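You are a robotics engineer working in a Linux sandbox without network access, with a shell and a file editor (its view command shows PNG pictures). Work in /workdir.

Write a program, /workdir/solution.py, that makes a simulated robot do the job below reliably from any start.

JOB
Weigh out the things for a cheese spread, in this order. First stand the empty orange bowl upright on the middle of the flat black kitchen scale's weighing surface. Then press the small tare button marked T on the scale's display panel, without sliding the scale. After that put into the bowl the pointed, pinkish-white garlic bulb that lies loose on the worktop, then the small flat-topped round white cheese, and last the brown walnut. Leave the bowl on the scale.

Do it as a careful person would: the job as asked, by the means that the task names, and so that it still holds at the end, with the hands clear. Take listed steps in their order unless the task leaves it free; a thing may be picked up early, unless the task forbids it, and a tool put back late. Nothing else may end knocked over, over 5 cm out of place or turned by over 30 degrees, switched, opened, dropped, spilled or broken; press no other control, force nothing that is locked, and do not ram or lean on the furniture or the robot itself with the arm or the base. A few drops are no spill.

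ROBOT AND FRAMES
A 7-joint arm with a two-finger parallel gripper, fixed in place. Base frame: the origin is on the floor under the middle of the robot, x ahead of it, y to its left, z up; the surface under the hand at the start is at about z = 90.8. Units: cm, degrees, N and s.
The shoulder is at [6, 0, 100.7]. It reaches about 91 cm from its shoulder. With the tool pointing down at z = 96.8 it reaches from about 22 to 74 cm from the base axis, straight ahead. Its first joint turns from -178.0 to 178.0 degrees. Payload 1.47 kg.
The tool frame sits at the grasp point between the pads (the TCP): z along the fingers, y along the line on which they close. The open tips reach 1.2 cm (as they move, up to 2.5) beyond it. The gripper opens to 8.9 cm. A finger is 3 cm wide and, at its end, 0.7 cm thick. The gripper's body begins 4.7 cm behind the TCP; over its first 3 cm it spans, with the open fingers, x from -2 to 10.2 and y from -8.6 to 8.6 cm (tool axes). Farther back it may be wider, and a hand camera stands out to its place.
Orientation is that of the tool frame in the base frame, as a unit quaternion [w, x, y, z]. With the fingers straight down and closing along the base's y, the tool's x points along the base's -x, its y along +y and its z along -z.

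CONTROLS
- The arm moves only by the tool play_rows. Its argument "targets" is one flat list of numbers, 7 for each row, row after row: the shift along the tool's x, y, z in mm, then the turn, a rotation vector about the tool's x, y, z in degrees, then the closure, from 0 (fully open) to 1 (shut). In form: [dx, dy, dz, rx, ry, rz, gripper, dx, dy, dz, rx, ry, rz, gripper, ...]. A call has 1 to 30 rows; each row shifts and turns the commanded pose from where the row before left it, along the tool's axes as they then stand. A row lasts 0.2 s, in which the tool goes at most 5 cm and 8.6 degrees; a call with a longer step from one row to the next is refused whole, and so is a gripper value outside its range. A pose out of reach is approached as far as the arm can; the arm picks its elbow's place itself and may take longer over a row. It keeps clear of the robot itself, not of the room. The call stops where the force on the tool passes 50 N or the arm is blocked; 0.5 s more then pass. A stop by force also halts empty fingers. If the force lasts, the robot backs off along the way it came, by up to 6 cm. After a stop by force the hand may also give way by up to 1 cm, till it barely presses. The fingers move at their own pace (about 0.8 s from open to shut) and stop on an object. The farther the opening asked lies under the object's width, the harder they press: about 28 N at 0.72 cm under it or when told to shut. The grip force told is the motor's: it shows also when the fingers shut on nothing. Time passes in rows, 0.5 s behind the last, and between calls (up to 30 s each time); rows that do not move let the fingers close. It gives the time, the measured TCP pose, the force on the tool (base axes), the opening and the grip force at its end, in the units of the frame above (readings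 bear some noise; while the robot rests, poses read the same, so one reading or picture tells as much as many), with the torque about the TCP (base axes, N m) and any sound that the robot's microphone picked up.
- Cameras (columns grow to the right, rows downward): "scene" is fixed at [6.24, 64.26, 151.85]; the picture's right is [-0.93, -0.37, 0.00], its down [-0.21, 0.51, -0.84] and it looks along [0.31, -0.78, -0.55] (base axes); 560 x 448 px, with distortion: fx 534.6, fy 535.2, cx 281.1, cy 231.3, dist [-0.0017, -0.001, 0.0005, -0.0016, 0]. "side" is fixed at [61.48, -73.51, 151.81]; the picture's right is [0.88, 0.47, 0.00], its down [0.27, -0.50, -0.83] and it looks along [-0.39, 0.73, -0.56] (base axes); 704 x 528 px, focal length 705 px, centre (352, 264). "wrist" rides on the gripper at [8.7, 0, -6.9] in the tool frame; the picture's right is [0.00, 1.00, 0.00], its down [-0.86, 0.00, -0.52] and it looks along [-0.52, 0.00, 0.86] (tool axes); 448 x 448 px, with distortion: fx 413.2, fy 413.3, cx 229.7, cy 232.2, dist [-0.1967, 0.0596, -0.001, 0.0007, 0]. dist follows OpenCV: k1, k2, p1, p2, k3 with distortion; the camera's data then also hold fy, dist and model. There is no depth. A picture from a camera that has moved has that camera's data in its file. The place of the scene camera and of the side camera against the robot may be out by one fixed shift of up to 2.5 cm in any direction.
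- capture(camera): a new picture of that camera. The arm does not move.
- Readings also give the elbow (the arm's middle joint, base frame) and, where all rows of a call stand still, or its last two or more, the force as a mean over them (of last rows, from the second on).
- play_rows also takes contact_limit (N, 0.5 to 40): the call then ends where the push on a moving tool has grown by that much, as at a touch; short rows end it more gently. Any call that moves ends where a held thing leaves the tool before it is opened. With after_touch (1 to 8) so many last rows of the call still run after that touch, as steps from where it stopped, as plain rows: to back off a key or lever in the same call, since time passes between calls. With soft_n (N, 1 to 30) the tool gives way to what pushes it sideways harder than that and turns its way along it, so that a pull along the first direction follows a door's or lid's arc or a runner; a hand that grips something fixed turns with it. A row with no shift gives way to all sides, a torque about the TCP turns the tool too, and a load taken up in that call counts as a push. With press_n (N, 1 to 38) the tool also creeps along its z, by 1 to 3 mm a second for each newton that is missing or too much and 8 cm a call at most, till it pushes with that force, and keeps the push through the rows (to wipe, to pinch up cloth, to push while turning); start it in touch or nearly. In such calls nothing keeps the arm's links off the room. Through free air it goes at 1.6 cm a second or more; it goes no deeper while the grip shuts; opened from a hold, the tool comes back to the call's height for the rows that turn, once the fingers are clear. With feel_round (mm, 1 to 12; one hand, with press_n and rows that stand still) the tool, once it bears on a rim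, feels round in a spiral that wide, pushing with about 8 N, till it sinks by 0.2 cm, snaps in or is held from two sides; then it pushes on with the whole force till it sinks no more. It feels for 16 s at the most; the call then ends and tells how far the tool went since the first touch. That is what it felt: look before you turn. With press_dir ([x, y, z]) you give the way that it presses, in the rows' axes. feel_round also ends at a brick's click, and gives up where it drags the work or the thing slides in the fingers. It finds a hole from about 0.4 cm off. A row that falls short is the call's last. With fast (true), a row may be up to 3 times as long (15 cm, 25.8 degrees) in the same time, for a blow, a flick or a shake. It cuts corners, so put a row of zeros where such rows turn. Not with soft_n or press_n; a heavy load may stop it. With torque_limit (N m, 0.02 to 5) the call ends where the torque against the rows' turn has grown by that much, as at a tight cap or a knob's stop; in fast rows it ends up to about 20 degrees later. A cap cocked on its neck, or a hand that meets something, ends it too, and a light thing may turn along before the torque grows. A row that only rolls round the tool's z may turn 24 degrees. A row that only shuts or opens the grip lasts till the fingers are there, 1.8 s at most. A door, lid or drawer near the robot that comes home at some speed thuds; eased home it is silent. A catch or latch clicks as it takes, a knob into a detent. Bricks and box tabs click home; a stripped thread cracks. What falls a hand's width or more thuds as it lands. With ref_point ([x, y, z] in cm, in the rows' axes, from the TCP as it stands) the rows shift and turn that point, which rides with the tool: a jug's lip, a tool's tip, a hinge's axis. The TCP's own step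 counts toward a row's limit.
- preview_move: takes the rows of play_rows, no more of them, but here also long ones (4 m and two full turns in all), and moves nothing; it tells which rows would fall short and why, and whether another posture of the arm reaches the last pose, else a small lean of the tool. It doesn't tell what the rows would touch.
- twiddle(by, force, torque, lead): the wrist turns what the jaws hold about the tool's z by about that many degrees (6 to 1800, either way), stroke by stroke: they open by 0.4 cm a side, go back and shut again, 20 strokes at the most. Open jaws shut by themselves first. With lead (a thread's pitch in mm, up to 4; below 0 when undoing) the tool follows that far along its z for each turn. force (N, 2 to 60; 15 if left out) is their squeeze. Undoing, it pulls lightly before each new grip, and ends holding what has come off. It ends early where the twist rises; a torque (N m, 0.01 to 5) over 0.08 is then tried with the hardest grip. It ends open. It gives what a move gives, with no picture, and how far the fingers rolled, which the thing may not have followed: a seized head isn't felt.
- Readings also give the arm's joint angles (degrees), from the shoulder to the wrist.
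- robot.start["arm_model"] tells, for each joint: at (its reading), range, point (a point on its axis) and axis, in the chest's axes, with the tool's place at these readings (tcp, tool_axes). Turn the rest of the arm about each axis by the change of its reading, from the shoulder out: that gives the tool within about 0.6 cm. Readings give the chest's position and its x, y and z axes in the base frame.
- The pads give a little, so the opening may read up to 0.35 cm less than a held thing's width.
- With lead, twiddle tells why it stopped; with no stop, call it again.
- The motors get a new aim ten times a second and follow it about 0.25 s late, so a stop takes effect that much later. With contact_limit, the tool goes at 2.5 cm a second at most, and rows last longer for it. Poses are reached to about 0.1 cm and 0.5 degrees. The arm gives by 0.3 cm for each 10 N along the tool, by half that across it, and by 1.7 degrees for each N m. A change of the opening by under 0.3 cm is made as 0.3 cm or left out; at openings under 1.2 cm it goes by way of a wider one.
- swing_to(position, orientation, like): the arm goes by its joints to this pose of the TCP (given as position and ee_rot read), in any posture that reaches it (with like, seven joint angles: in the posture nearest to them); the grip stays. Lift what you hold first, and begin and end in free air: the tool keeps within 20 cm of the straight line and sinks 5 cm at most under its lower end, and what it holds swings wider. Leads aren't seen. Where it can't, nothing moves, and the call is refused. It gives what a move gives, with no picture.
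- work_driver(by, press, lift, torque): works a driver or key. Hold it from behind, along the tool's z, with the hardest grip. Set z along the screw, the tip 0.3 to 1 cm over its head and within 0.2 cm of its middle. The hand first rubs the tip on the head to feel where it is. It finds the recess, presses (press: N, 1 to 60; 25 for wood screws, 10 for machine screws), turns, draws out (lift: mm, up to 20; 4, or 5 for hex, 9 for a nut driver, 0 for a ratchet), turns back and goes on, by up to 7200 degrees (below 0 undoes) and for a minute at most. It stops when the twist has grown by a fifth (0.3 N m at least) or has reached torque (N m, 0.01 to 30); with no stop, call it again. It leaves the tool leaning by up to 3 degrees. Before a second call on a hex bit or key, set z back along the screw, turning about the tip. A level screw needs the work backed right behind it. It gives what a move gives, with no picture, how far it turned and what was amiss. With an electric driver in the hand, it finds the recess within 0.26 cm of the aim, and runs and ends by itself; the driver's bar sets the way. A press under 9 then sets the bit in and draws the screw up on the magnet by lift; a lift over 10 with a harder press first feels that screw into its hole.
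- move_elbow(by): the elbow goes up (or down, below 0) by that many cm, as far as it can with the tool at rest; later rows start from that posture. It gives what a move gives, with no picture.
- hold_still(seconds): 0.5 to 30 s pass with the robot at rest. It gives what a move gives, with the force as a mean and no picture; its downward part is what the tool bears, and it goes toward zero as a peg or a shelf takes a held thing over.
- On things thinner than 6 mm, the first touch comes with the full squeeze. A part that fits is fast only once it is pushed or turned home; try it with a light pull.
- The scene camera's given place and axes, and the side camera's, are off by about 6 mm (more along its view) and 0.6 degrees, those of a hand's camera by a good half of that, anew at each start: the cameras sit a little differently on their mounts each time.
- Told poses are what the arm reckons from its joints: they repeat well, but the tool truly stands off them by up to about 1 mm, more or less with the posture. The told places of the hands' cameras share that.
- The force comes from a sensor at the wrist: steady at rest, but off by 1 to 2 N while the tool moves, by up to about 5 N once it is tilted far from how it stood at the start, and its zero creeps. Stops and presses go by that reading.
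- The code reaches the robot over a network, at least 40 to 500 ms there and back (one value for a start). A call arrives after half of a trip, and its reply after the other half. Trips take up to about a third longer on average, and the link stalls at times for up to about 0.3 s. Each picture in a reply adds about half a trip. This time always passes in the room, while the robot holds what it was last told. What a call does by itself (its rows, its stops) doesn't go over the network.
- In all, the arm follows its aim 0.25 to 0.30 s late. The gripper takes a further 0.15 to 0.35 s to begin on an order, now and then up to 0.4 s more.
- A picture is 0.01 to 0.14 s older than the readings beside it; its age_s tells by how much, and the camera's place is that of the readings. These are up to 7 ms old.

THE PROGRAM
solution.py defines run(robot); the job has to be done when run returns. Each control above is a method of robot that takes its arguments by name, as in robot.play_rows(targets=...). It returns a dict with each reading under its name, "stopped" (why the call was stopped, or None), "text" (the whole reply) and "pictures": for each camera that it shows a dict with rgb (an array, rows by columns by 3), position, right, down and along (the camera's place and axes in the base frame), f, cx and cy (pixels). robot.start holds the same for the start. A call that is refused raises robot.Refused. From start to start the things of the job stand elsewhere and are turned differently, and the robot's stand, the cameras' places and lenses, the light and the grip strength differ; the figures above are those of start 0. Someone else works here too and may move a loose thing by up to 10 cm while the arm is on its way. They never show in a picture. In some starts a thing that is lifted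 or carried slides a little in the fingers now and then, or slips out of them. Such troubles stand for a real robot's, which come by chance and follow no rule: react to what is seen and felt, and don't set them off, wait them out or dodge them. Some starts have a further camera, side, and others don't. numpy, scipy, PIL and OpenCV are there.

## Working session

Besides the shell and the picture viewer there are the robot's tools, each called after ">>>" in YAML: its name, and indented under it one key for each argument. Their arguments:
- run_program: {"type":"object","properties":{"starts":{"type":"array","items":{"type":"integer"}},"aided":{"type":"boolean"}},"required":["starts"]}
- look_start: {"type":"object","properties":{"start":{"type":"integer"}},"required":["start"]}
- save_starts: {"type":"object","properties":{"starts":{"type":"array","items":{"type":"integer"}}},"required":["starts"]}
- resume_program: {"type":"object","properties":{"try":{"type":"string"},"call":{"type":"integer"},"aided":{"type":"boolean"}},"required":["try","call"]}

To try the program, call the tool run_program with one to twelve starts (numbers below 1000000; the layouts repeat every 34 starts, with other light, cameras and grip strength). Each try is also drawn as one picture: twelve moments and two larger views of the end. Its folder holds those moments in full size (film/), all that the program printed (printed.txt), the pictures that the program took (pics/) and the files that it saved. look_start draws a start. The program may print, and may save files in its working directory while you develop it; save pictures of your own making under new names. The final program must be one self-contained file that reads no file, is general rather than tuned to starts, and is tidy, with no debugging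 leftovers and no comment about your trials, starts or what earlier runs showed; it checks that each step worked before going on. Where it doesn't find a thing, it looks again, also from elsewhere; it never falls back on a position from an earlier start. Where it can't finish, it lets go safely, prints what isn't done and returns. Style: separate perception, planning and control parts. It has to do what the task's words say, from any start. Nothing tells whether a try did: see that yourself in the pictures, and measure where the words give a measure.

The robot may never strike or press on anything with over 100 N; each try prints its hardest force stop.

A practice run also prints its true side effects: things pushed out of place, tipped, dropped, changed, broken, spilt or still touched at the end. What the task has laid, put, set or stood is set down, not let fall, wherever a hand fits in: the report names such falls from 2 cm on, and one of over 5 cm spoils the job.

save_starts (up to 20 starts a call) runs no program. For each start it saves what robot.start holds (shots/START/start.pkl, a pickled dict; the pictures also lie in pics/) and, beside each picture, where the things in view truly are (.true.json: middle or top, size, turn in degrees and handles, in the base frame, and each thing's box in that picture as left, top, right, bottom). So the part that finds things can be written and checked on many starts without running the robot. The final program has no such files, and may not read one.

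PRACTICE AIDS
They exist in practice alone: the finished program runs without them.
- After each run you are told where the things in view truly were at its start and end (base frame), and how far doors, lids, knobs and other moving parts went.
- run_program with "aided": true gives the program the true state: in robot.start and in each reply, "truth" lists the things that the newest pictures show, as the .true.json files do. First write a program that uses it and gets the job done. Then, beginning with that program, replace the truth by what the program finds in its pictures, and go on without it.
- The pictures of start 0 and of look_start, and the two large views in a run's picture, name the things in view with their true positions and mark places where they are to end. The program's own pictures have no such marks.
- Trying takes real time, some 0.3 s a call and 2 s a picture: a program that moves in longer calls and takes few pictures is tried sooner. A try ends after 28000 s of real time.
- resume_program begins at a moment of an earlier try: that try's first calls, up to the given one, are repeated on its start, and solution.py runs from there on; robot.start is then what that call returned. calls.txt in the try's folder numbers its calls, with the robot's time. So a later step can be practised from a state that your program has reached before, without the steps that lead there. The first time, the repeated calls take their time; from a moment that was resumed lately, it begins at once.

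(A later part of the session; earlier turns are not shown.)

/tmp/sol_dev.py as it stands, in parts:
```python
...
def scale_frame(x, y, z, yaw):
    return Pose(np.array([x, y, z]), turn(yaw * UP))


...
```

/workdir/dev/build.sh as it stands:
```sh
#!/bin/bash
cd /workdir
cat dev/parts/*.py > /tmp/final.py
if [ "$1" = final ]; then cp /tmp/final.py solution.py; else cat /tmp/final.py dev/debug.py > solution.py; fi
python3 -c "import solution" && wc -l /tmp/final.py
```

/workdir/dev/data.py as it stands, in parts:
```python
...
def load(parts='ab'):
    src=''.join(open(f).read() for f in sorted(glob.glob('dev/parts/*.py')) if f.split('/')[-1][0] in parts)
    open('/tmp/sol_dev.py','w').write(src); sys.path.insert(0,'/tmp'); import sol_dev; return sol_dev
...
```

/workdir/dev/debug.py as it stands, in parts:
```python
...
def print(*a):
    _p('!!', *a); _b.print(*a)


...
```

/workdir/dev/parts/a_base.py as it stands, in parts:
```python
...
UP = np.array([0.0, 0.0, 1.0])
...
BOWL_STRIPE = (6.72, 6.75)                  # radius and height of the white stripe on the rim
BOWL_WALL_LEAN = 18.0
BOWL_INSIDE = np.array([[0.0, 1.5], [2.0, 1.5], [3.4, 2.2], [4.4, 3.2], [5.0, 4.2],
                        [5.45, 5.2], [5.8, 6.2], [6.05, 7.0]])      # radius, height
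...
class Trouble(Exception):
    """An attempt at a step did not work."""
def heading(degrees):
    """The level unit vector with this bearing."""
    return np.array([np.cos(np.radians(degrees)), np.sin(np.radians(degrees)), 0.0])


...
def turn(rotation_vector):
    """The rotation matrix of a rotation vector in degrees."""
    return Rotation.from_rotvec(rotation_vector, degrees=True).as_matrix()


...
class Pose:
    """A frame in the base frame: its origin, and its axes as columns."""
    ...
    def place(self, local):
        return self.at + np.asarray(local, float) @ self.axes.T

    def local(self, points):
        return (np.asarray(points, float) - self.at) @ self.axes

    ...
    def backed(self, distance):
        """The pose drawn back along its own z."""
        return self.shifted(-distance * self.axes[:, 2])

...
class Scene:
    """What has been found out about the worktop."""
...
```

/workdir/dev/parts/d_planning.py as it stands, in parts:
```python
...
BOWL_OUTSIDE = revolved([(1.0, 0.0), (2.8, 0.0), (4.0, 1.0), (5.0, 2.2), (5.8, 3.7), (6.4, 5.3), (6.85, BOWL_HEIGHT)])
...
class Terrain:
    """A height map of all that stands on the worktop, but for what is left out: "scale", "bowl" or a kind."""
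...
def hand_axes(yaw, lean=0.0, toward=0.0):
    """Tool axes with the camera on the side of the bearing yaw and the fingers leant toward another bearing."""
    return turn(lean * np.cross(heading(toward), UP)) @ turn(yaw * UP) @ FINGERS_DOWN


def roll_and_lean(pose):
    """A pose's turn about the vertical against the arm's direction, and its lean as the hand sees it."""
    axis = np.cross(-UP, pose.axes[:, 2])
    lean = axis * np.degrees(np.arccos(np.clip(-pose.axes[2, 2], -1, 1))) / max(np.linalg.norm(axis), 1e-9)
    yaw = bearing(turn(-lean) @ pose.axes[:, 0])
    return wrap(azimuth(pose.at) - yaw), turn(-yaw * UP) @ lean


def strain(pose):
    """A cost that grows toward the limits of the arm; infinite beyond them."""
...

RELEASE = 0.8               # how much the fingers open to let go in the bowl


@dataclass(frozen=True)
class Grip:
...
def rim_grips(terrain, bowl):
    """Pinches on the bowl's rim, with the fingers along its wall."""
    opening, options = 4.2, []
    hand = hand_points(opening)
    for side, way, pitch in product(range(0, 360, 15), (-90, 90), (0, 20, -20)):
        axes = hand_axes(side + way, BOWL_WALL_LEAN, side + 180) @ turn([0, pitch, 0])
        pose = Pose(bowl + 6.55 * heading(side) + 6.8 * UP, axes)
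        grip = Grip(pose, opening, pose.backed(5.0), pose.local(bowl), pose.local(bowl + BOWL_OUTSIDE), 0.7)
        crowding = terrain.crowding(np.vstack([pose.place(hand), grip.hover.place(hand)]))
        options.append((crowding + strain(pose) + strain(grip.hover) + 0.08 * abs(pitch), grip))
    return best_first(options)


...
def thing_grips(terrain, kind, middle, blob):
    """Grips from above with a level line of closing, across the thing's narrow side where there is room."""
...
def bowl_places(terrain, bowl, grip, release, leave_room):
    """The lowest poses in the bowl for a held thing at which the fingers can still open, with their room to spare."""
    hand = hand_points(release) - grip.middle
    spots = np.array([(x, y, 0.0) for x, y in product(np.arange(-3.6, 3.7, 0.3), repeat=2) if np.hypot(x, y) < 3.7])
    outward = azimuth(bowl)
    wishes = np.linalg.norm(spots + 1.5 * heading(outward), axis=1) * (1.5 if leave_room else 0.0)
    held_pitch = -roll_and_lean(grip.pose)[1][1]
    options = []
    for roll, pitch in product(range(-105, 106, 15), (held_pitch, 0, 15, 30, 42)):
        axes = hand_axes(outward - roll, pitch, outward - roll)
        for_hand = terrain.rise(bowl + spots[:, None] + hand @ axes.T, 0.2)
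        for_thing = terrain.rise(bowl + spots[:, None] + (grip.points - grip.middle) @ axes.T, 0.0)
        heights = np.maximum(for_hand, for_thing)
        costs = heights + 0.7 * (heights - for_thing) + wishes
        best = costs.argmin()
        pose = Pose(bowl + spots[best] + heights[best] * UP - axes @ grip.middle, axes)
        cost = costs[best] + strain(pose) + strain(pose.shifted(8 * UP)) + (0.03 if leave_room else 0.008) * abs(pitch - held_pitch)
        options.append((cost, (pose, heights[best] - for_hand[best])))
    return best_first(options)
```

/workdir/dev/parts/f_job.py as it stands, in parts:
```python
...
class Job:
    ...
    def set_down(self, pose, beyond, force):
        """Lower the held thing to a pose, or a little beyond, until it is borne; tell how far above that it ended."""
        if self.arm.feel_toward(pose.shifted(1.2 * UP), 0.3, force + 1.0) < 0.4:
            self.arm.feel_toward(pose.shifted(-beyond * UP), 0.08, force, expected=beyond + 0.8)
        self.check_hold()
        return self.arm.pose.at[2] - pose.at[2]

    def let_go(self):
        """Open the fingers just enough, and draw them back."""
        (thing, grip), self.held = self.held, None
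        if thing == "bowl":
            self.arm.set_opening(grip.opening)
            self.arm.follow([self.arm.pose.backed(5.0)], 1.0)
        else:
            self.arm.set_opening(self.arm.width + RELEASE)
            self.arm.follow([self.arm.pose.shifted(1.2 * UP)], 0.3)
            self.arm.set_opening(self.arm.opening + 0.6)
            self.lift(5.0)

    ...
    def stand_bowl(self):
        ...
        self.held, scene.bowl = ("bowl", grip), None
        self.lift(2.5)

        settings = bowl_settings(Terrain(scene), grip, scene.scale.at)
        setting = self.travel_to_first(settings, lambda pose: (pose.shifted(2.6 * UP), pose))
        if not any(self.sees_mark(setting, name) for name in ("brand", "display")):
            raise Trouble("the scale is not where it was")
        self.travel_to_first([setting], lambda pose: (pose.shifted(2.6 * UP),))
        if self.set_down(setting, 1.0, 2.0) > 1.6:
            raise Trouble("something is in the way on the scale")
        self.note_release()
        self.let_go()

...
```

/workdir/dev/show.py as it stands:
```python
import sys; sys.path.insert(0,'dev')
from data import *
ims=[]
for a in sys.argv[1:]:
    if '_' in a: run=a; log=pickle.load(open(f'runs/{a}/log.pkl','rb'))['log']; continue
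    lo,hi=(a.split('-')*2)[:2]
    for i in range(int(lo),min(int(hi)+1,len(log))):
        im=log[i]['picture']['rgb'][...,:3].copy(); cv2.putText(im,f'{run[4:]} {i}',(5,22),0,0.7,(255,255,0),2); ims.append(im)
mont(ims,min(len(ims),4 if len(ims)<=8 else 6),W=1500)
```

View /workdir/dev/m1.png

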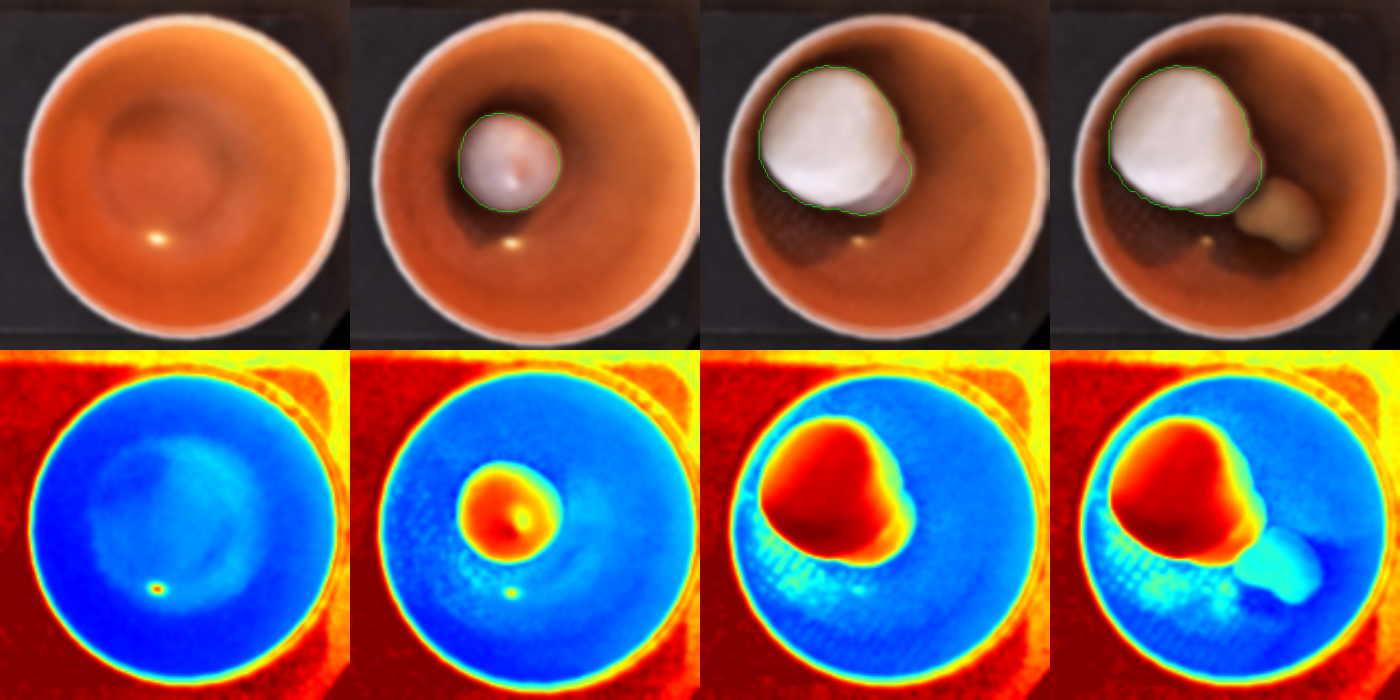

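```bash
cd /workdir && python3 - <<'E'
a=open('dev/parts/a_base.py').read()
a=a.replace("BOWL_WALL_LEAN = 18.0\n","BOWL_PINCHES = ((6.05, 5.0, 28.0), (6.55, 6.8, 19.0))     # radius, height and lean of the TCP: deep, shallow\n")
open('dev/parts/a_base.py','w').write(a)
d=open('dev/parts/d_planning.py').read()
d=d.replace('''    for side, way, pitch in product(range(0, 360, 15), (-90, 90), (0, 20, -20)):
        axes = hand_axes(side + way, BOWL_WALL_LEAN, side + 180) @ turn([0, pitch, 0])
        pose = Pose(bowl + 6.55 * heading(side) + 6.8 * UP, axes)
        grip = Grip(pose, opening, pose.backed(5.0), pose.local(bowl), pose.local(bowl + BOWL_OUTSIDE), 0.7)
        crowding = terrain.crowding(np.vstack([pose.place(hand), grip.hover.place(hand)]))
        options.append((crowding + strain(pose) + strain(grip.hover) + 0.08 * abs(pitch), grip))
''','''    for (radius, height, lean), side, way, pitch in product(BOWL_PINCHES, range(0, 360, 15), (-90, 90), (0, 20, -20)):
        axes = hand_axes(side + way, lean, side + 180) @ turn([0, pitch, 0])
        pose = Pose(bowl + radius * heading(side) + height * UP, axes)
        grip = Grip(pose, opening, pose.backed(RIM_CLEAR), pose.local(bowl), pose.local(bowl + BOWL_OUTSIDE), 0.9)
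        crowding = terrain.crowding(np.vstack([pose.place(hand), grip.hover.place(hand)]))
        options.append((crowding + strain(pose) + strain(grip.hover) + 0.08 * abs(pitch) + 0.8 * height, grip))
''')
d=d.replace("RELEASE = 0.8               # how much the fingers open to let go in the bowl\n","RELEASE = 0.8               # how much the fingers open to let go in the bowl\nRIM_CLEAR = 6.5             # how far back from a pinch the fingers are clear of the rim\n")
d=d.replace("np.linalg.norm(spots + 1.5 * heading(outward), axis=1) * (1.5 if leave_room else 0.0)","np.linalg.norm(spots - 1.5 * heading(outward), axis=1) * (1.8 if leave_room else 0.0)")
open('dev/parts/d_planning.py','w').write(d)
f=open('dev/parts/f_job.py').read()
f=f.replace("self.arm.pose.backed(5.0)","self.arm.pose.backed(RIM_CLEAR)")
f=f.replace('''        if self.set_down(setting, 1.0, 2.0) > 1.6:
            raise Trouble("something is in the way on the scale")
''','''        self.set_down(setting, 1.0, 2.0)
''')
open('dev/parts/f_job.py','w').write(f)
E
cat > dev/t_place.py <<'E'
import sys,time; sys.path.insert(0,'dev')
from data import *
S=load('abcd'); np.set_printoptions(precision=2,suppress=True,linewidth=200)
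class B:
    def width_along(s,d,m): return 6.0
for off in (0,0.8,1.4):
    sc=S.Scene(91.0,S.scale_frame(52,0,92.8,-90),np.array([52,0,92.8]))
    g=np.array([(x,y,0) for x in np.arange(-2.3,2.3,.1) for y in np.arange(-2.3,2.3,.1) if np.hypot(x,y)<2.3]); g[:,2]=3.8+np.sqrt(2.3**2-g[:,0]**2-g[:,1]**2); g[:,0]+=off
    sc.contents=g; T=S.Terrain(sc)
    grip=S.thing_grips(T,S.CHEESE,np.array([45,-30,92.5]),B())[0]
    t0=time.time(); P=S.bowl_places(T,sc.bowl,grip,6.7,False); print(off,time.time()-t0)
    for p,sp in P[:4]: print('  ',p.place(grip.middle)-sc.bowl,S.roll_and_lean(p),sp)
E
python3 dev/t_place.py; dev/build.sh
cat > dev/tr.sh <<'E'
#!/bin/bash
# condensed trace
cut -c1-220 /workdir/runs/$1/trace.txt | sed 's/\[\?"\?stopped in row \([0-9]*\): the force on the tool changed.*/TOUCH \1/' | grep -v "^      \[[0-9]*\] play n=[0-9]*  t=.*gf=0.[0-3] J3=[-0-9]* $"
E
chmod +x dev/tr.sh
```

```text
0 2.039701461791992
   [-2.1  -0.    6.91] (0.0, array([  0., -30.,   0.])) 0.07381205031873606
   [-2.4  -0.    7.05] (0.0, array([  0., -15.,   0.])) 0.0
   [-2.1  -0.6   6.91] (-16.013396725553974, array([ -0., -30.,   0.])) 0.0
   [-2.1  -0.6   7.16] (-15.901467883755174, array([ -0., -15.,   0.])) 0.3871257573102298
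0.8 2.0280163288116455
   [-1.8  -0.    6.72] (0.0, array([  0., -30.,   0.])) 0.3951438908464837
   [-2.1  -0.    6.92] (0.0, array([  0., -15.,   0.])) 0.2659941483736503
   [-1.8  -0.6   6.71] (-16.006422360556314, array([ -0., -30.,   0.])) 0.12410132619838521
   [-1.8   0.3   6.77] (15.612102097051803, array([  0., -30.,   0.])) 0.10136129062895805
1.4 2.1415436267852783
   [-1.8  -0.    6.33] (0.0, array([  0., -30.,   0.])) 0.0
   [-2.1 -0.   6.7] (0.0, array([  0., -15.,   0.])) 0.0443338889578655
   [-1.5  -0.6   6.54] (-15.999543327213814, array([ -0., -30.,   0.])) 0.2242442010919916
   [-1.5   0.3   6.58] (15.607917759422946, array([  0., -30.,   0.])) 0.30128038205161545
1403 /tmp/final.py
```

>>> run_program:
  starts: [1,19,31,33]
  aided: true

```text
start 1: the program ran to its end; ended at 434 s after 259 calls; force stops 0; side effects: walnut was let fall 2 cm into its place; picture: runs/012_start1/film.png
truly, at the start (base frame, cm): cereal bowl middle [45.1, 16.6, 94.5], turned -171.0 degrees; kitchen scale pan top [28.5, 42.5, 92.8], turned -50.0 degrees; kitchen scale tare button middle [24.1, 31.6, 92.9], slid to -0.0 (shut 0.0, open 0.2); garlic middle [69.9, 3.0, 93.3], turned -128.0 degrees; goat cheese middle [53.8, -8.0, 92.5], turned 7.0 degrees; walnut middle [53.0, 6.4, 92.2], turned 21.0 degrees; kitchen scale middle [27.2, 41.3, 91.9], turned -50.0 degrees
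truly, at the end (base frame, cm): cereal bowl middle [28.4, 42.5, 96.3], turned -141.0 degrees; kitchen scale pan top [28.5, 42.5, 92.8], turned -50.0 degrees; kitchen scale tare button middle [24.1, 31.6, 92.9], slid to -0.0 (shut 0.0, open 0.2); garlic middle [29.0, 43.9, 96.7], turned -124.0 degrees; goat cheese middle [28.1, 40.6, 97.5], turned 79.0 degrees; walnut middle [30.1, 46.4, 98.2], turned 87.0 degrees; kitchen scale middle [27.2, 41.3, 91.9], turned -50.0 degrees; garlic jar lid middle [58.2, 49.4, 106.6], turned -140.0 degrees; wooden spoon middle [41.9, 70.9, 107.4], turned -141.0 degrees; garlic jar middle [58.2, 49.4, 98.0], turned -140.0 degrees; garlic middle [55.8, 51.9, 93.6], turned 66.0 degrees
truly, parts that move: kitchen scale tare button slides from 0 (shut) to 2 (open) mm: -0 at the start, -0 to 1.4 on the way, -0 at the end; cooker timer knob turns from 0 (shut) to 300 (open) degrees: 0 at the start, 0 to 0 on the way, 0 at the end
To put the garlic into the bowl: the bowl is not where it was.
To put the cheese into the bowl: it is not where it was.
Done: the bowl stands on the tared scale with the garlic, the cheese and the walnut in it.
END t 433.7 worktop 91.06 scale [28.42 42.39 92.86] bowl [28.24 42.42 92.86] cpu 26

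start 19: the program ran to its end; ended at 524 s after 354 calls; force stops 0; side effects: none; picture: runs/012_start19/film.png
truly, at the start (base frame, cm): cereal bowl middle [58.6, 22.8, 95.0], turned 107.0 degrees; kitchen scale pan top [38.5, 37.1, 93.3], turned -51.0 degrees; kitchen scale tare button middle [33.8, 26.3, 93.4], slid to -0.0 (shut 0.0, open 0.2); garlic middle [53.6, -1.8, 93.8], turned -168.0 degrees; goat cheese middle [66.0, -1.3, 93.0], turned -1.0 degrees; walnut middle [79.0, -4.2, 92.6], turned 128.0 degrees; kitchen scale middle [37.1, 36.0, 92.4], turned -51.0 degrees
truly, at the end (base frame, cm): cereal bowl middle [38.2, 37.1, 96.8], turned 137.0 degrees; kitchen scale pan top [38.5, 37.1, 93.3], turned -51.0 degrees; kitchen scale tare button middle [33.8, 26.3, 93.4], slid to -0.0 (shut 0.0, open 0.2); garlic middle [39.4, 38.2, 97.1], turned -84.0 degrees; goat cheese middle [36.7, 36.0, 98.0], turned -16.0 degrees; walnut middle [79.0, -3.2, 92.6], turned 122.0 degrees; kitchen scale middle [37.1, 36.0, 92.4], turned -51.0 degrees; garlic jar lid middle [61.9, 51.5, 107.1], turned -141.0 degrees; garlic jar middle [61.9, 51.5, 98.5], turned -141.0 degrees; garlic middle [59.5, 54.0, 94.1], turned 66.0 degrees
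truly, parts that move: kitchen scale tare button slides from 0 (shut) to 2 (open) mm: -0 at the start, -0 to 0.2 on the way, -0 at the end; air fryer timer dial turns from 0 (shut) to 270 (open) degrees: 0 at the start, 0 to 0 on the way, 0 at the end; air fryer drawer slides from 0 (shut) to 210 (open) mm: 0 at the start, 0 to 0 on the way, 0 at the end
To put the walnut into the bowl: the bowl is not where it was.
To put the walnut into the bowl: the bowl is not where it was.
To put the walnut into the bowl: the bowl is not where it was.
To put the walnut into the bowl: the bowl is not where it was.
To put the walnut into the bowl: the bowl is not where it was.
Not done: put the walnut into the bowl.
END t 523.6 worktop 91.54 scale [38.35 37.07 93.34] bowl [38.01 37.2  93.34] cpu 33

start 31: the program ran to its end; ended at 262 s after 187 calls; force stops 0; side effects: none; picture: runs/012_start31/film.png
truly, at the start (base frame, cm): cereal bowl middle [42.4, 22.4, 93.9], turned 18.0 degrees; kitchen scale pan top [33.0, 46.7, 92.2], turned -43.0 degrees; kitchen scale tare button middle [29.9, 35.3, 92.3], slid to -0.0 (shut 0.0, open 0.2); garlic middle [75.0, 1.8, 92.7], turned 157.0 degrees; goat cheese middle [81.5, 9.9, 91.9], turned -8.0 degrees; walnut middle [59.2, 24.8, 91.5], turned 92.0 degrees; kitchen scale middle [31.7, 45.4, 91.3], turned -43.0 degrees; garlic jar lid middle [56.4, 62.0, 106.0], turned -133.0 degrees
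truly, at the end (base frame, cm): cereal bowl middle [32.9, 46.7, 95.7], turned 32.0 degrees; kitchen scale pan top [33.0, 46.7, 92.2], turned -43.0 degrees; kitchen scale tare button middle [29.9, 35.3, 92.3], slid to -0.0 (shut 0.0, open 0.2); garlic middle [32.7, 46.9, 96.0], turned -148.0 degrees; goat cheese middle [90.5, 11.3, 91.9], turned -14.0 degrees; walnut middle [59.2, 24.8, 91.5], turned 92.0 degrees; kitchen scale middle [31.7, 45.4, 91.3], turned -43.0 degrees; garlic jar lid middle [56.4, 62.0, 106.0], turned -133.0 degrees; garlic jar middle [56.4, 62.0, 97.4], turned -133.0 degrees; garlic middle [53.7, 64.2, 93.0], turned 74.0 degrees; wooden spoon middle [37.5, 81.3, 106.8], turned -133.0 degrees
truly, parts that move: kitchen scale tare button slides from 0 (shut) to 2 (open) mm: -0 at the start, -0 to 1.4 on the way, -0 at the end; air fryer drawer slides from 0 (shut) to 210 (open) mm: 0 at the start, 0 to 0 on the way, 0 at the end
To put the cheese into the bowl: it is not where it was.
To put the cheese into the bowl: no way to get there was found.
To put the cheese into the bowl: no way to get there was found.
To put the cheese into the bowl: no way to get there was found.
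To put the cheese into the bowl: no way to get there was found.
Not done: put the cheese into the bowl; put the walnut into the bowl.
END t 261.8 worktop 90.31 scale [32.87 46.63 92.11] bowl [32.72 46.73 92.11] cpu 21

start 33: the program ran to its end; ended at 332 s after 209 calls; force stops 0; side effects: none; picture: runs/012_start33/film.png
truly, at the start (base frame, cm): cereal bowl middle [41.9, 51.7, 93.9], turned -67.0 degrees; kitchen scale pan top [18.1, 63.3, 92.2], turned -43.0 degrees; kitchen scale tare button middle [15.0, 52.0, 92.4], slid to -0.0 (shut 0.0, open 0.2); garlic middle [54.9, 15.4, 92.8], turned -142.0 degrees; goat cheese middle [56.4, 28.2, 91.9], turned -75.0 degrees; walnut middle [52.4, 35.3, 91.6], turned -125.0 degrees
truly, at the end (base frame, cm): cereal bowl middle [17.9, 63.3, 95.7], turned -38.0 degrees; kitchen scale pan top [18.1, 63.3, 92.2], turned -43.0 degrees; kitchen scale tare button middle [15.0, 52.0, 92.4], slid to -0.0 (shut 0.0, open 0.2); garlic middle [18.5, 65.1, 96.2], turned -64.0 degrees; goat cheese middle [17.5, 61.8, 96.7], turned -73.0 degrees; walnut middle [16.6, 59.4, 97.7], turned -80.0 degrees; kitchen scale middle [16.9, 62.0, 91.3], turned -43.0 degrees; garlic jar lid middle [46.3, 74.2, 106.0], turned -133.0 degrees; garlic jar middle [46.3, 74.2, 97.4], turned -133.0 degrees; garlic middle [43.6, 76.4, 93.0], turned 74.0 degrees
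truly, parts that move: kitchen scale tare button slides from 0 (shut) to 2 (open) mm: -0 at the start, -0 to 0.7 on the way, -0 at the end
Done: the bowl stands on the tared scale with the garlic, the cheese and the walnut in it.
END t 331.3 worktop 90.41 scale [18.09 63.34 92.21] bowl [17.86 63.35 92.21] cpu 22
```

```bash
cd /workdir && dev/tr.sh 012_start1 | sed -n '/>> add garlic/,$p' | grep -v "play n=2 \|triangul\|look_at_scale\|= locate" | cut -c1-170 | head -90; echo; dev/tr.sh 012_start19 | grep -B4 -m1 '!! To'; echo;  dev/tr.sh 012_start19 | grep -A8 'press_tare'; echo; dev/tr.sh 012_start31 | sed -n '/>> add cheese/,$p' | head -32
```

```text
>> add garlic
>> take garlic
>> locate garlic
      pic 31 cereal [28.4, 42.5, 96.3]/0 garlic [69.9, 3.0, 93.3]/16 goat c [53.8, -8.0, 92.5]/0 walnut [53.0, 6.4, 92.2]/46
      pic 32 cereal [28.4, 42.5, 96.3]/0 garlic [69.9, 3.0, 93.3]/16 goat c [53.8, -8.0, 92.5]/0 walnut [53.0, 6.4, 92.2]/46
   = travel_to_first Grip(Pose([69.54  3.07 94.58] roll 63 lean [ -0. -24.   0.]) w 4.71)
      pic 33 cereal [28.4, 42.5, 96.3]/0 garlic [69.9, 3.0, 93.3]/16 goat c [53.8, -8.0, 92.5]/0 walnut [53.0, 6.4, 92.2]/46
   = closer_look [ 0.02 -0.04  0.  ]
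      pic 34 cereal [28.4, 42.5, 96.3]/0 garlic [69.9, 3.0, 93.3]/16 goat c [53.8, -8.0, 92.5]/0 walnut [53.0, 6.4, 92.2]/46
   = closer_look [ 0.   -0.01  0.  ]
      [112] play n=17 3.0 t=172.8 p=[69.56, 3.06, 94.46] F=[0.1, -0.4, 0.2] w=7.07(7.11) gf=0.0 J3=-2 
      [117] play n=3  t=181.8 p=[69.51, 3.12, 96.88] F=[-0.2, 0.0, -0.6] w=4.65(4.22) gf=14.1 J3=-2 
      [119] play n=26  t=189.7 p=[28.75, 43.47, 105.64] F=[0.1, -0.1, -0.4] w=4.65(4.22) gf=14.3 J3=8 
   = travel_to_first (Pose([28.69 43.33 98.47] roll 0 lean [  0. -30.   0.]), 0.00)
      pic 35 cereal [28.4, 42.5, 96.3]/0 garlic [28.8, 43.9, 104.5]/21 goat c [53.8, -8.0, 92.5]/0 walnut [53.0, 6.4, 92.2]/46
!! To put the garlic into the bowl: the bowl is not where it was.
>> recover
      [122] play n=25  t=196.5 p=[69.51, 2.9, 97.48] F=[-0.2, 0.4, -0.3] w=4.65(4.22) gf=14.3 J3=-1 
      [123] play n=6 3.0 t=198.7 p=[69.56, 2.9, 95.73] F=[-0.2, 0.0, -0.5] w=4.65(4.22) gf=13.7 J3=-1 
      [124] play n=27 2.0 t=203.5 p=[69.62, 2.9, 94.5] F=[0.1, -0.1, 0.5] w=4.65(4.22) gf=14.1 J3=-1 TOUCH 20
   = set_down -0.08
>> let_go
>> is_in_bowl garlic
      pic 36 cereal [28.4, 42.5, 96.3]/0 garlic [69.9, 2.8, 93.3]/16 goat c [53.8, -8.0, 92.5]/0 walnut [53.0, 6.4, 92.2]/46
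   = see_bowl [28.26 42.4  92.86]
   = changed_area 0.00
   = is_in_bowl False
>> add garlic
>> take garlic
>> locate garlic
      pic 37 cereal [28.4, 42.5, 96.3]/0 garlic [69.9, 2.8, 93.3]/16 goat c [53.8, -8.0, 92.5]/0 walnut [53.0, 6.4, 92.2]/46
      pic 38 cereal [28.4, 42.5, 96.3]/0 garlic [69.9, 2.8, 93.3]/16 goat c [53.8, -8.0, 92.5]/0 walnut [53.0, 6.4, 92.2]/46
   = travel_to_first Grip(Pose([69.66  2.76 94.43] roll -58 lean [  0. -12.   0.]) w 4.69)
      pic 39 cereal [28.4, 42.5, 96.3]/0 garlic [69.9, 2.8, 93.3]/16 goat c [53.8, -8.0, 92.5]/0 walnut [53.0, 6.4, 92.2]/46
   = closer_look [ 0.13 -0.06  0.  ]
      pic 40 cereal [28.4, 42.5, 96.3]/0 garlic [69.9, 2.8, 93.3]/16 goat c [53.8, -8.0, 92.5]/0 walnut [53.0, 6.4, 92.2]/46
   = closer_look [0.01 0.02 0.  ]
      [147] play n=17 3.0 t=242.1 p=[69.83, 2.7, 94.5] F=[0.1, 0.0, 0.0] w=7.07(7.09) gf=0.0 J3=-21 
      [153] play n=3  t=251.4 p=[69.81, 2.59, 97.01] F=[0.1, 0.3, -0.2] w=4.76(4.36) gf=12.0 J3=-21 
      [155] play n=26  t=259.9 p=[28.58, 43.31, 105.88] F=[0.0, -0.1, -0.5] w=4.76(4.36) gf=12.1 J3=12 
   = travel_to_first (Pose([28.8  43.49 98.96] roll 0 lean [  0. -15.   0.]), 0.00)
      pic 41 cereal [28.4, 42.5, 96.3]/0 garlic [28.7, 43.5, 104.7]/13 goat c [53.8, -8.0, 92.5]/0 walnut [53.0, 6.4, 92.2]/46
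      [157] play n=1  t=261.5 p=[28.81, 43.62, 105.76] F=[-0.1, 0.0, -0.8] w=4.72(4.36) gf=12.0 J3=12 
      [158] play n=19 2.2 t=266.2 p=[28.79, 43.56, 100.16] F=[0.1, -0.3, -0.4] w=4.72(4.36) gf=11.8 J3=12 
      [159] play n=18 1.2 t=270.6 p=[28.78, 43.55, 98.68] F=[0.3, 0.2, -0.4] w=4.72(4.36) gf=11.6 J3=12 
   = set_down -0.28
>> let_go
>> is_in_bowl garlic
      pic 42 cereal [28.4, 42.5, 96.3]/0 garlic [28.3, 42.7, 96.6]/16 goat c [53.8, -8.0, 92.5]/0 walnut [53.0, 6.4, 92.2]/46
   = see_bowl [28.23 42.41 92.86]
   = changed_area 47.08
   = is_in_bowl True
>> add cheese
>> take cheese
>> locate cheese
      pic 43 cereal [28.4, 42.5, 96.3]/0 garlic [28.3, 42.7, 96.6]/16 goat c [53.8, -8.0, 92.5]/0 walnut [53.0, 6.4, 92.2]/46
      pic 44 cereal [28.4, 42.5, 96.3]/0 garlic [28.3, 42.7, 96.6]/16 goat c [53.8, -8.0, 92.5]/0 walnut [53.0, 6.4, 92.2]/46
   = travel_to_first Grip(Pose([53.69 -7.97 93.81] roll -9 lean [0. 0. 0.]) w 6.13)
      pic 45 cereal [28.4, 42.5, 96.3]/0 garlic [28.3, 42.7, 96.6]/16 goat c [53.8, -8.0, 92.5]/0 walnut [53.0, 6.4, 92.2]/46
   = closer_look [-0.19 -0.    0.  ]
      pic 46 cereal [28.4, 42.5, 96.3]/0 garlic [28.3, 42.7, 96.6]/16 goat c [53.8, -8.0, 92.5]/0 walnut [53.0, 6.4, 92.2]/46
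   = closer_look None
!! To put the cheese into the bowl: it is not where it was.
>> recover
>> is_in_bowl cheese
      pic 47 cereal [28.4, 42.5, 96.3]/0 garlic [28.3, 42.7, 96.6]/16 goat c [53.8, -8.0, 92.5]/0 walnut [53.0, 6.4, 92.2]/46
   = see_bowl [28.25 42.39 92.86]
   = changed_area 0.00
   = is_in_bowl False
>> add cheese
>> take cheese
>> locate cheese
      pic 48 cereal [28.4, 42.5, 96.3]/0 garlic [28.3, 42.7, 96.6]/16 goat c [53.8, -8.0, 92.5]/0 walnut [53.0, 6.4, 92.2]/46
      pic 49 cereal [28.4, 42.5, 96.3]/0 garlic [28.3, 42.7, 96.6]/16 goat c [53.8, -8.0, 92.5]/0 walnut [53.0, 6.4, 92.2]/46
   = travel_to_first Grip(Pose([53.7  -7.95 93.81] roll 6 lean [0. 0. 0.]) w 6.11)
      pic 50 cereal [28.4, 42.5, 96.3]/0 garlic [28.3, 42.7, 96.6]/16 goat c [53.8, -8.0, 92.5]/0 walnut [53.0, 6.4, 92.2]/46
   = closer_look [ 0.08 -0.05  0.  ]
      pic 51 cereal [28.4, 42.5, 96.3]/0 garlic [28.3, 42.7, 96.6]/16 goat c [53.8, -8.0, 92.5]/0 walnut [53.0, 6.4, 92.2]/46
   = closer_look [-0.41  0.06  0.  ]
      [200] play n=11 3.0 t=330.2 p=[53.43, -7.98, 93.8] F=[0.1, 0.1, 0.3] w=8.47(8.51) gf=0.0 J3=-5 
      [212] play n=3  t=349.3 p=[53.37, -7.96, 96.32] F=[0.1, 0.4, -0.4] w=5.88(5.68) gf=5.1 J3=-5 
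      [214] play n=23  t=357.2 p=[27.19, 40.13, 105.75] F=[0.0, -0.1, -0.2] w=5.88(5.68) gf=5.3 J3=22 
   = travel_to_first (Pose([ 27.06  40.03 100.9 ] roll -0 lean [  0. -30.   0.]), 0.16)
      pic 52 cereal [28.4, 42.5, 96.3]/0 garlic [28.3, 42.7, 96.6]/16 goat c [27.7, 41.0, 104.8]/30 walnut [53.0, 6.4, 92.2]/46
      [216] play n=1  t=358.9 p=[27.08, 40.05, 106.02] F=[0.0, 0.0, -0.4] w=5.88(5.68) gf=5.5 J3=22 
      [217] play n=14 2.2 t=362.6 p=[27.06, 40.05, 102.11] F=[-0.1, 0.1, -0.3] w=5.88(5.68) gf=5.2 J3=23 
      [218] play n=20 1.2 t=367.0 p=[27.12, 40.04, 100.88] F=[0.1, 0.1, 0.4] w=5.88(5.68) gf=4.7 J3=24 TOUCH 18
   = set_down -0.02
>> let_go
>> is_in_bowl cheese

      [194] play n=3  t=257.8 p=[78.17, -4.43, 97.32] F=[-1.4, -0.7, -1.1] w=3.83(3.43) gf=10.3 J3=28 
      [196] play n=24  t=265.2 p=[41.15, 36.7, 106.26] F=[-0.6, -0.6, -0.7] w=3.83(3.43) gf=9.9 J3=71 
   = travel_to_first (Pose([ 40.95  36.69 101.77] roll 57 lean [  0. -42.   0.]), 0.01)
      pic 47 cereal [38.2, 37.1, 96.8]/0 garlic [39.4, 38.2, 97.1]/16 goat c [36.7, 36.0, 98.0]/52 walnut [42.1, 36.5, 104.1]/51
!! To put the walnut into the bowl: the bowl is not where it was.

>> press_tare
      [89] play n=2  t=108.9 p=[31.68, 29.13, 118.09] F=[-0.8, -0.5, -0.4] w=0.00(0.00) gf=23.1 J3=18 
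      [91] play n=6  t=111.0 p=[34.15, 26.83, 99.3] F=[-0.6, -0.7, 0.3] w=0.00(0.00) gf=23.1 J3=17 
   = travel_to_first Pose([34.05 26.86 96.35] roll -16 lean [  0. -15.   0.])
      [92] play n=8 3.0 t=113.2 p=[34.07, 26.92, 97.18] F=[-0.5, -0.6, 0.2] w=0.00(0.00) gf=22.8 J3=17 
      [93] play n=21 3.0 t=117.2 p=[34.05, 26.91, 96.24] F=[-0.8, -0.2, 2.0] w=0.00(0.00) gf=22.0 J3=18 TOUCH 17
      [94] play n=4  t=118.6 p=[34.06, 26.86, 100.25] F=[-0.3, -0.4, 0.1] w=0.00(0.00) gf=22.8 J3=17 
>> is_tared
>> look_at_scale

>> add cheese
>> take cheese
>> locate cheese
      pic 37 cereal [32.9, 46.7, 95.7]/0 garlic [32.7, 46.9, 96.0]/15 goat c [81.5, 9.9, 91.9]/0 walnut [59.2, 24.8, 91.5]/46
      pic 38 cereal [32.9, 46.7, 95.7]/0 garlic [32.7, 46.9, 96.0]/15 goat c [81.5, 9.9, 91.9]/0 walnut [59.2, 24.8, 91.5]/46
   = triangulate ([81.47  9.9  91.7 ], 0.02)
   = locate Blob
   = travel_to_first Grip(Pose([81.16  9.72 93.53] roll -23 lean [ -0. -36.   0.]) w 6.22)
      pic 39 cereal [32.9, 46.7, 95.7]/0 garlic [32.7, 46.9, 96.0]/15 goat c [81.5, 9.9, 91.9]/0 walnut [59.2, 24.8, 91.5]/46
   = closer_look [-0.08 -0.09  0.  ]
      pic 40 cereal [32.9, 46.7, 95.7]/0 garlic [32.7, 46.9, 96.0]/15 goat c [88.3, 11.0, 91.9]/0 walnut [59.2, 24.8, 91.5]/46
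   = closer_look None
!! To put the cheese into the bowl: it is not where it was.
>> recover
>> is_in_bowl cheese
>> look_at_scale
      pic 41 cereal [32.9, 46.7, 95.7]/0 garlic [32.7, 46.9, 96.0]/15 goat c [90.5, 11.3, 91.9]/0 walnut [59.2, 24.8, 91.5]/46
   = see_bowl [32.77 46.76 92.11]
   = look_at_scale (View, [32.77 46.76 92.11])
   = changed_area 0.00
   = is_in_bowl False
>> add cheese
>> take cheese
>> locate cheese
      pic 42 cereal [32.9, 46.7, 95.7]/0 garlic [32.7, 46.9, 96.0]/15 goat c [90.5, 11.3, 91.9]/0 walnut [59.2, 24.8, 91.5]/46
      pic 43 cereal [32.9, 46.7, 95.7]/0 garlic [32.7, 46.9, 96.0]/15 goat c [90.5, 11.3, 91.9]/0 walnut [59.2, 24.8, 91.5]/46
   = triangulate ([90.43 11.29 91.74], 0.02)
   = locate Blob
!! To put the cheese into the bowl: no way to get there was found.
>> recover
>> is_in_bowl cheese
>> look_at_scale
```

```bash
cd /workdir && for r in 012_start1 012_start33; do dev/tr.sh $r | sed -n '/>> is_in_bowl cheese/,$p' | grep -v "play n=2 \|triangul\|look_at_scale\|= locate" | cut -c1-170 | tail -17 | head -13; done; dev/tr.sh 012_start19 | grep -A6 '>> is_tared' | cut -c1-100;  grep -A4 ">> is_in_bowl cheese" runs/012_start{1,33}/trace.txt | grep pic | cut -c1-60; python3 dev/show.py 012_start1 35 46 53 58 59 012_start19 30 47 012_start33 42 47 48 012_start31 40 42
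```

```text
      [241] play n=12 3.0 t=400.2 p=[53.13, 6.63, 93.9] F=[0.6, 0.5, 0.3] w=5.25(5.29) gf=0.0 J3=7 
      [245] play n=3  t=406.9 p=[53.1, 6.63, 96.55] F=[0.0, -0.1, -0.3] w=3.08(2.73) gf=11.3 J3=7 
      [247] play n=20  t=413.7 p=[29.89, 45.75, 105.19] F=[0.3, 0.2, -0.1] w=3.08(2.73) gf=11.3 J3=35 
   = travel_to_first (Pose([ 29.76  45.71 102.34] roll 0 lean [0. 0. 0.]), 0.03)
      pic 58 cereal [28.4, 42.5, 96.3]/0 garlic [29.0, 43.9, 96.7]/8 goat c [28.1, 40.6, 97.5]/53 walnut [29.9, 45.5, 103.4]/46
      [249] play n=1  t=415.3 p=[29.77, 45.81, 105.28] F=[0.4, 0.5, -0.2] w=3.08(2.73) gf=11.0 J3=35 
      [250] play n=6 2.2 t=417.4 p=[29.82, 45.74, 103.54] F=[-0.1, 0.2, 0.1] w=3.08(2.73) gf=10.7 J3=35 
      [251] play n=18 1.2 t=421.8 p=[29.85, 45.76, 102.08] F=[0.5, 0.4, -0.2] w=3.08(2.73) gf=11.4 J3=35 
   = set_down -0.26
>> let_go
>> is_in_bowl walnut
      pic 59 cereal [28.4, 42.5, 96.3]/0 garlic [29.0, 43.9, 96.7]/8 goat c [28.1, 40.6, 97.5]/53 walnut [30.1, 46.4, 98.2]/33
   = see_bowl [28.24 42.42 92.86]
      [190] play n=12 3.0 t=295.7 p=[52.65, 35.2, 93.21] F=[-0.2, 0.1, -0.3] w=5.28(5.32) gf=0.0 J3=0 
      [195] play n=3  t=303.7 p=[52.64, 35.19, 95.78] F=[0.0, 0.1, -0.4] w=3.25(2.85) gf=10.4 J3=0 
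      [197] play n=18  t=310.4 p=[17.01, 58.96, 104.53] F=[-0.2, 0.1, -0.3] w=3.25(2.85) gf=10.6 J3=22 
   = travel_to_first (Pose([ 17.1   59.01 101.73] roll -0 lean [ -0. -30.   0.]), 0.40)
      pic 48 cereal [17.9, 63.3, 95.7]/0 garlic [18.5, 65.2, 96.3]/13 goat c [17.5, 61.7, 96.8]/55 walnut [17.0, 59.6, 103.0]/32
      [199] play n=1  t=311.9 p=[17.06, 58.96, 104.52] F=[-0.2, 0.2, -0.2] w=3.25(2.85) gf=10.2 J3=22 
      [200] play n=6 2.2 t=313.8 p=[17.12, 59.01, 102.9] F=[-0.5, -0.2, -0.2] w=3.25(2.85) gf=10.0 J3=22 
      [201] play n=23 1.2 t=319.2 p=[17.14, 59.07, 101.08] F=[0.1, 0.2, 0.0] w=3.20(2.85) gf=10.4 J3=22 
   = set_down -0.65
>> let_go
>> is_in_bowl walnut
      pic 49 cereal [17.9, 63.3, 95.7]/0 garlic [18.5, 65.1, 96.2]/15 goat c [17.5, 61.8, 96.7]/59 walnut [16.6, 59.4, 97.7]/40
   = see_bowl [17.86 63.35 92.21]
>> is_tared
>> look_at_scale
      [96] play n=6  t=120.6 p=[31.72, 29.08, 118.03] F=[-0.8, -0.6, -0.4] w=0.00(0.00) gf=23.0 J3=1
      pic 30 cereal [38.2, 37.2, 96.8]/0 garlic [53.6, -1.8, 93.8]/16 goat c [66.0, -1.3, 93.0]/0 wa
   = see_bowl [38.01 37.18 93.34]
   = look_at_scale (View, [38.01 37.18 93.34])
   = is_tared True
runs/012_start1/trace.txt-      pic 47 cereal [28.4, 42.5, 9
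runs/012_start1/trace.txt-      pic 53 cereal [28.4, 42.5, 9
runs/012_start33/trace.txt-      pic 42 cereal [17.9, 63.3, 
```

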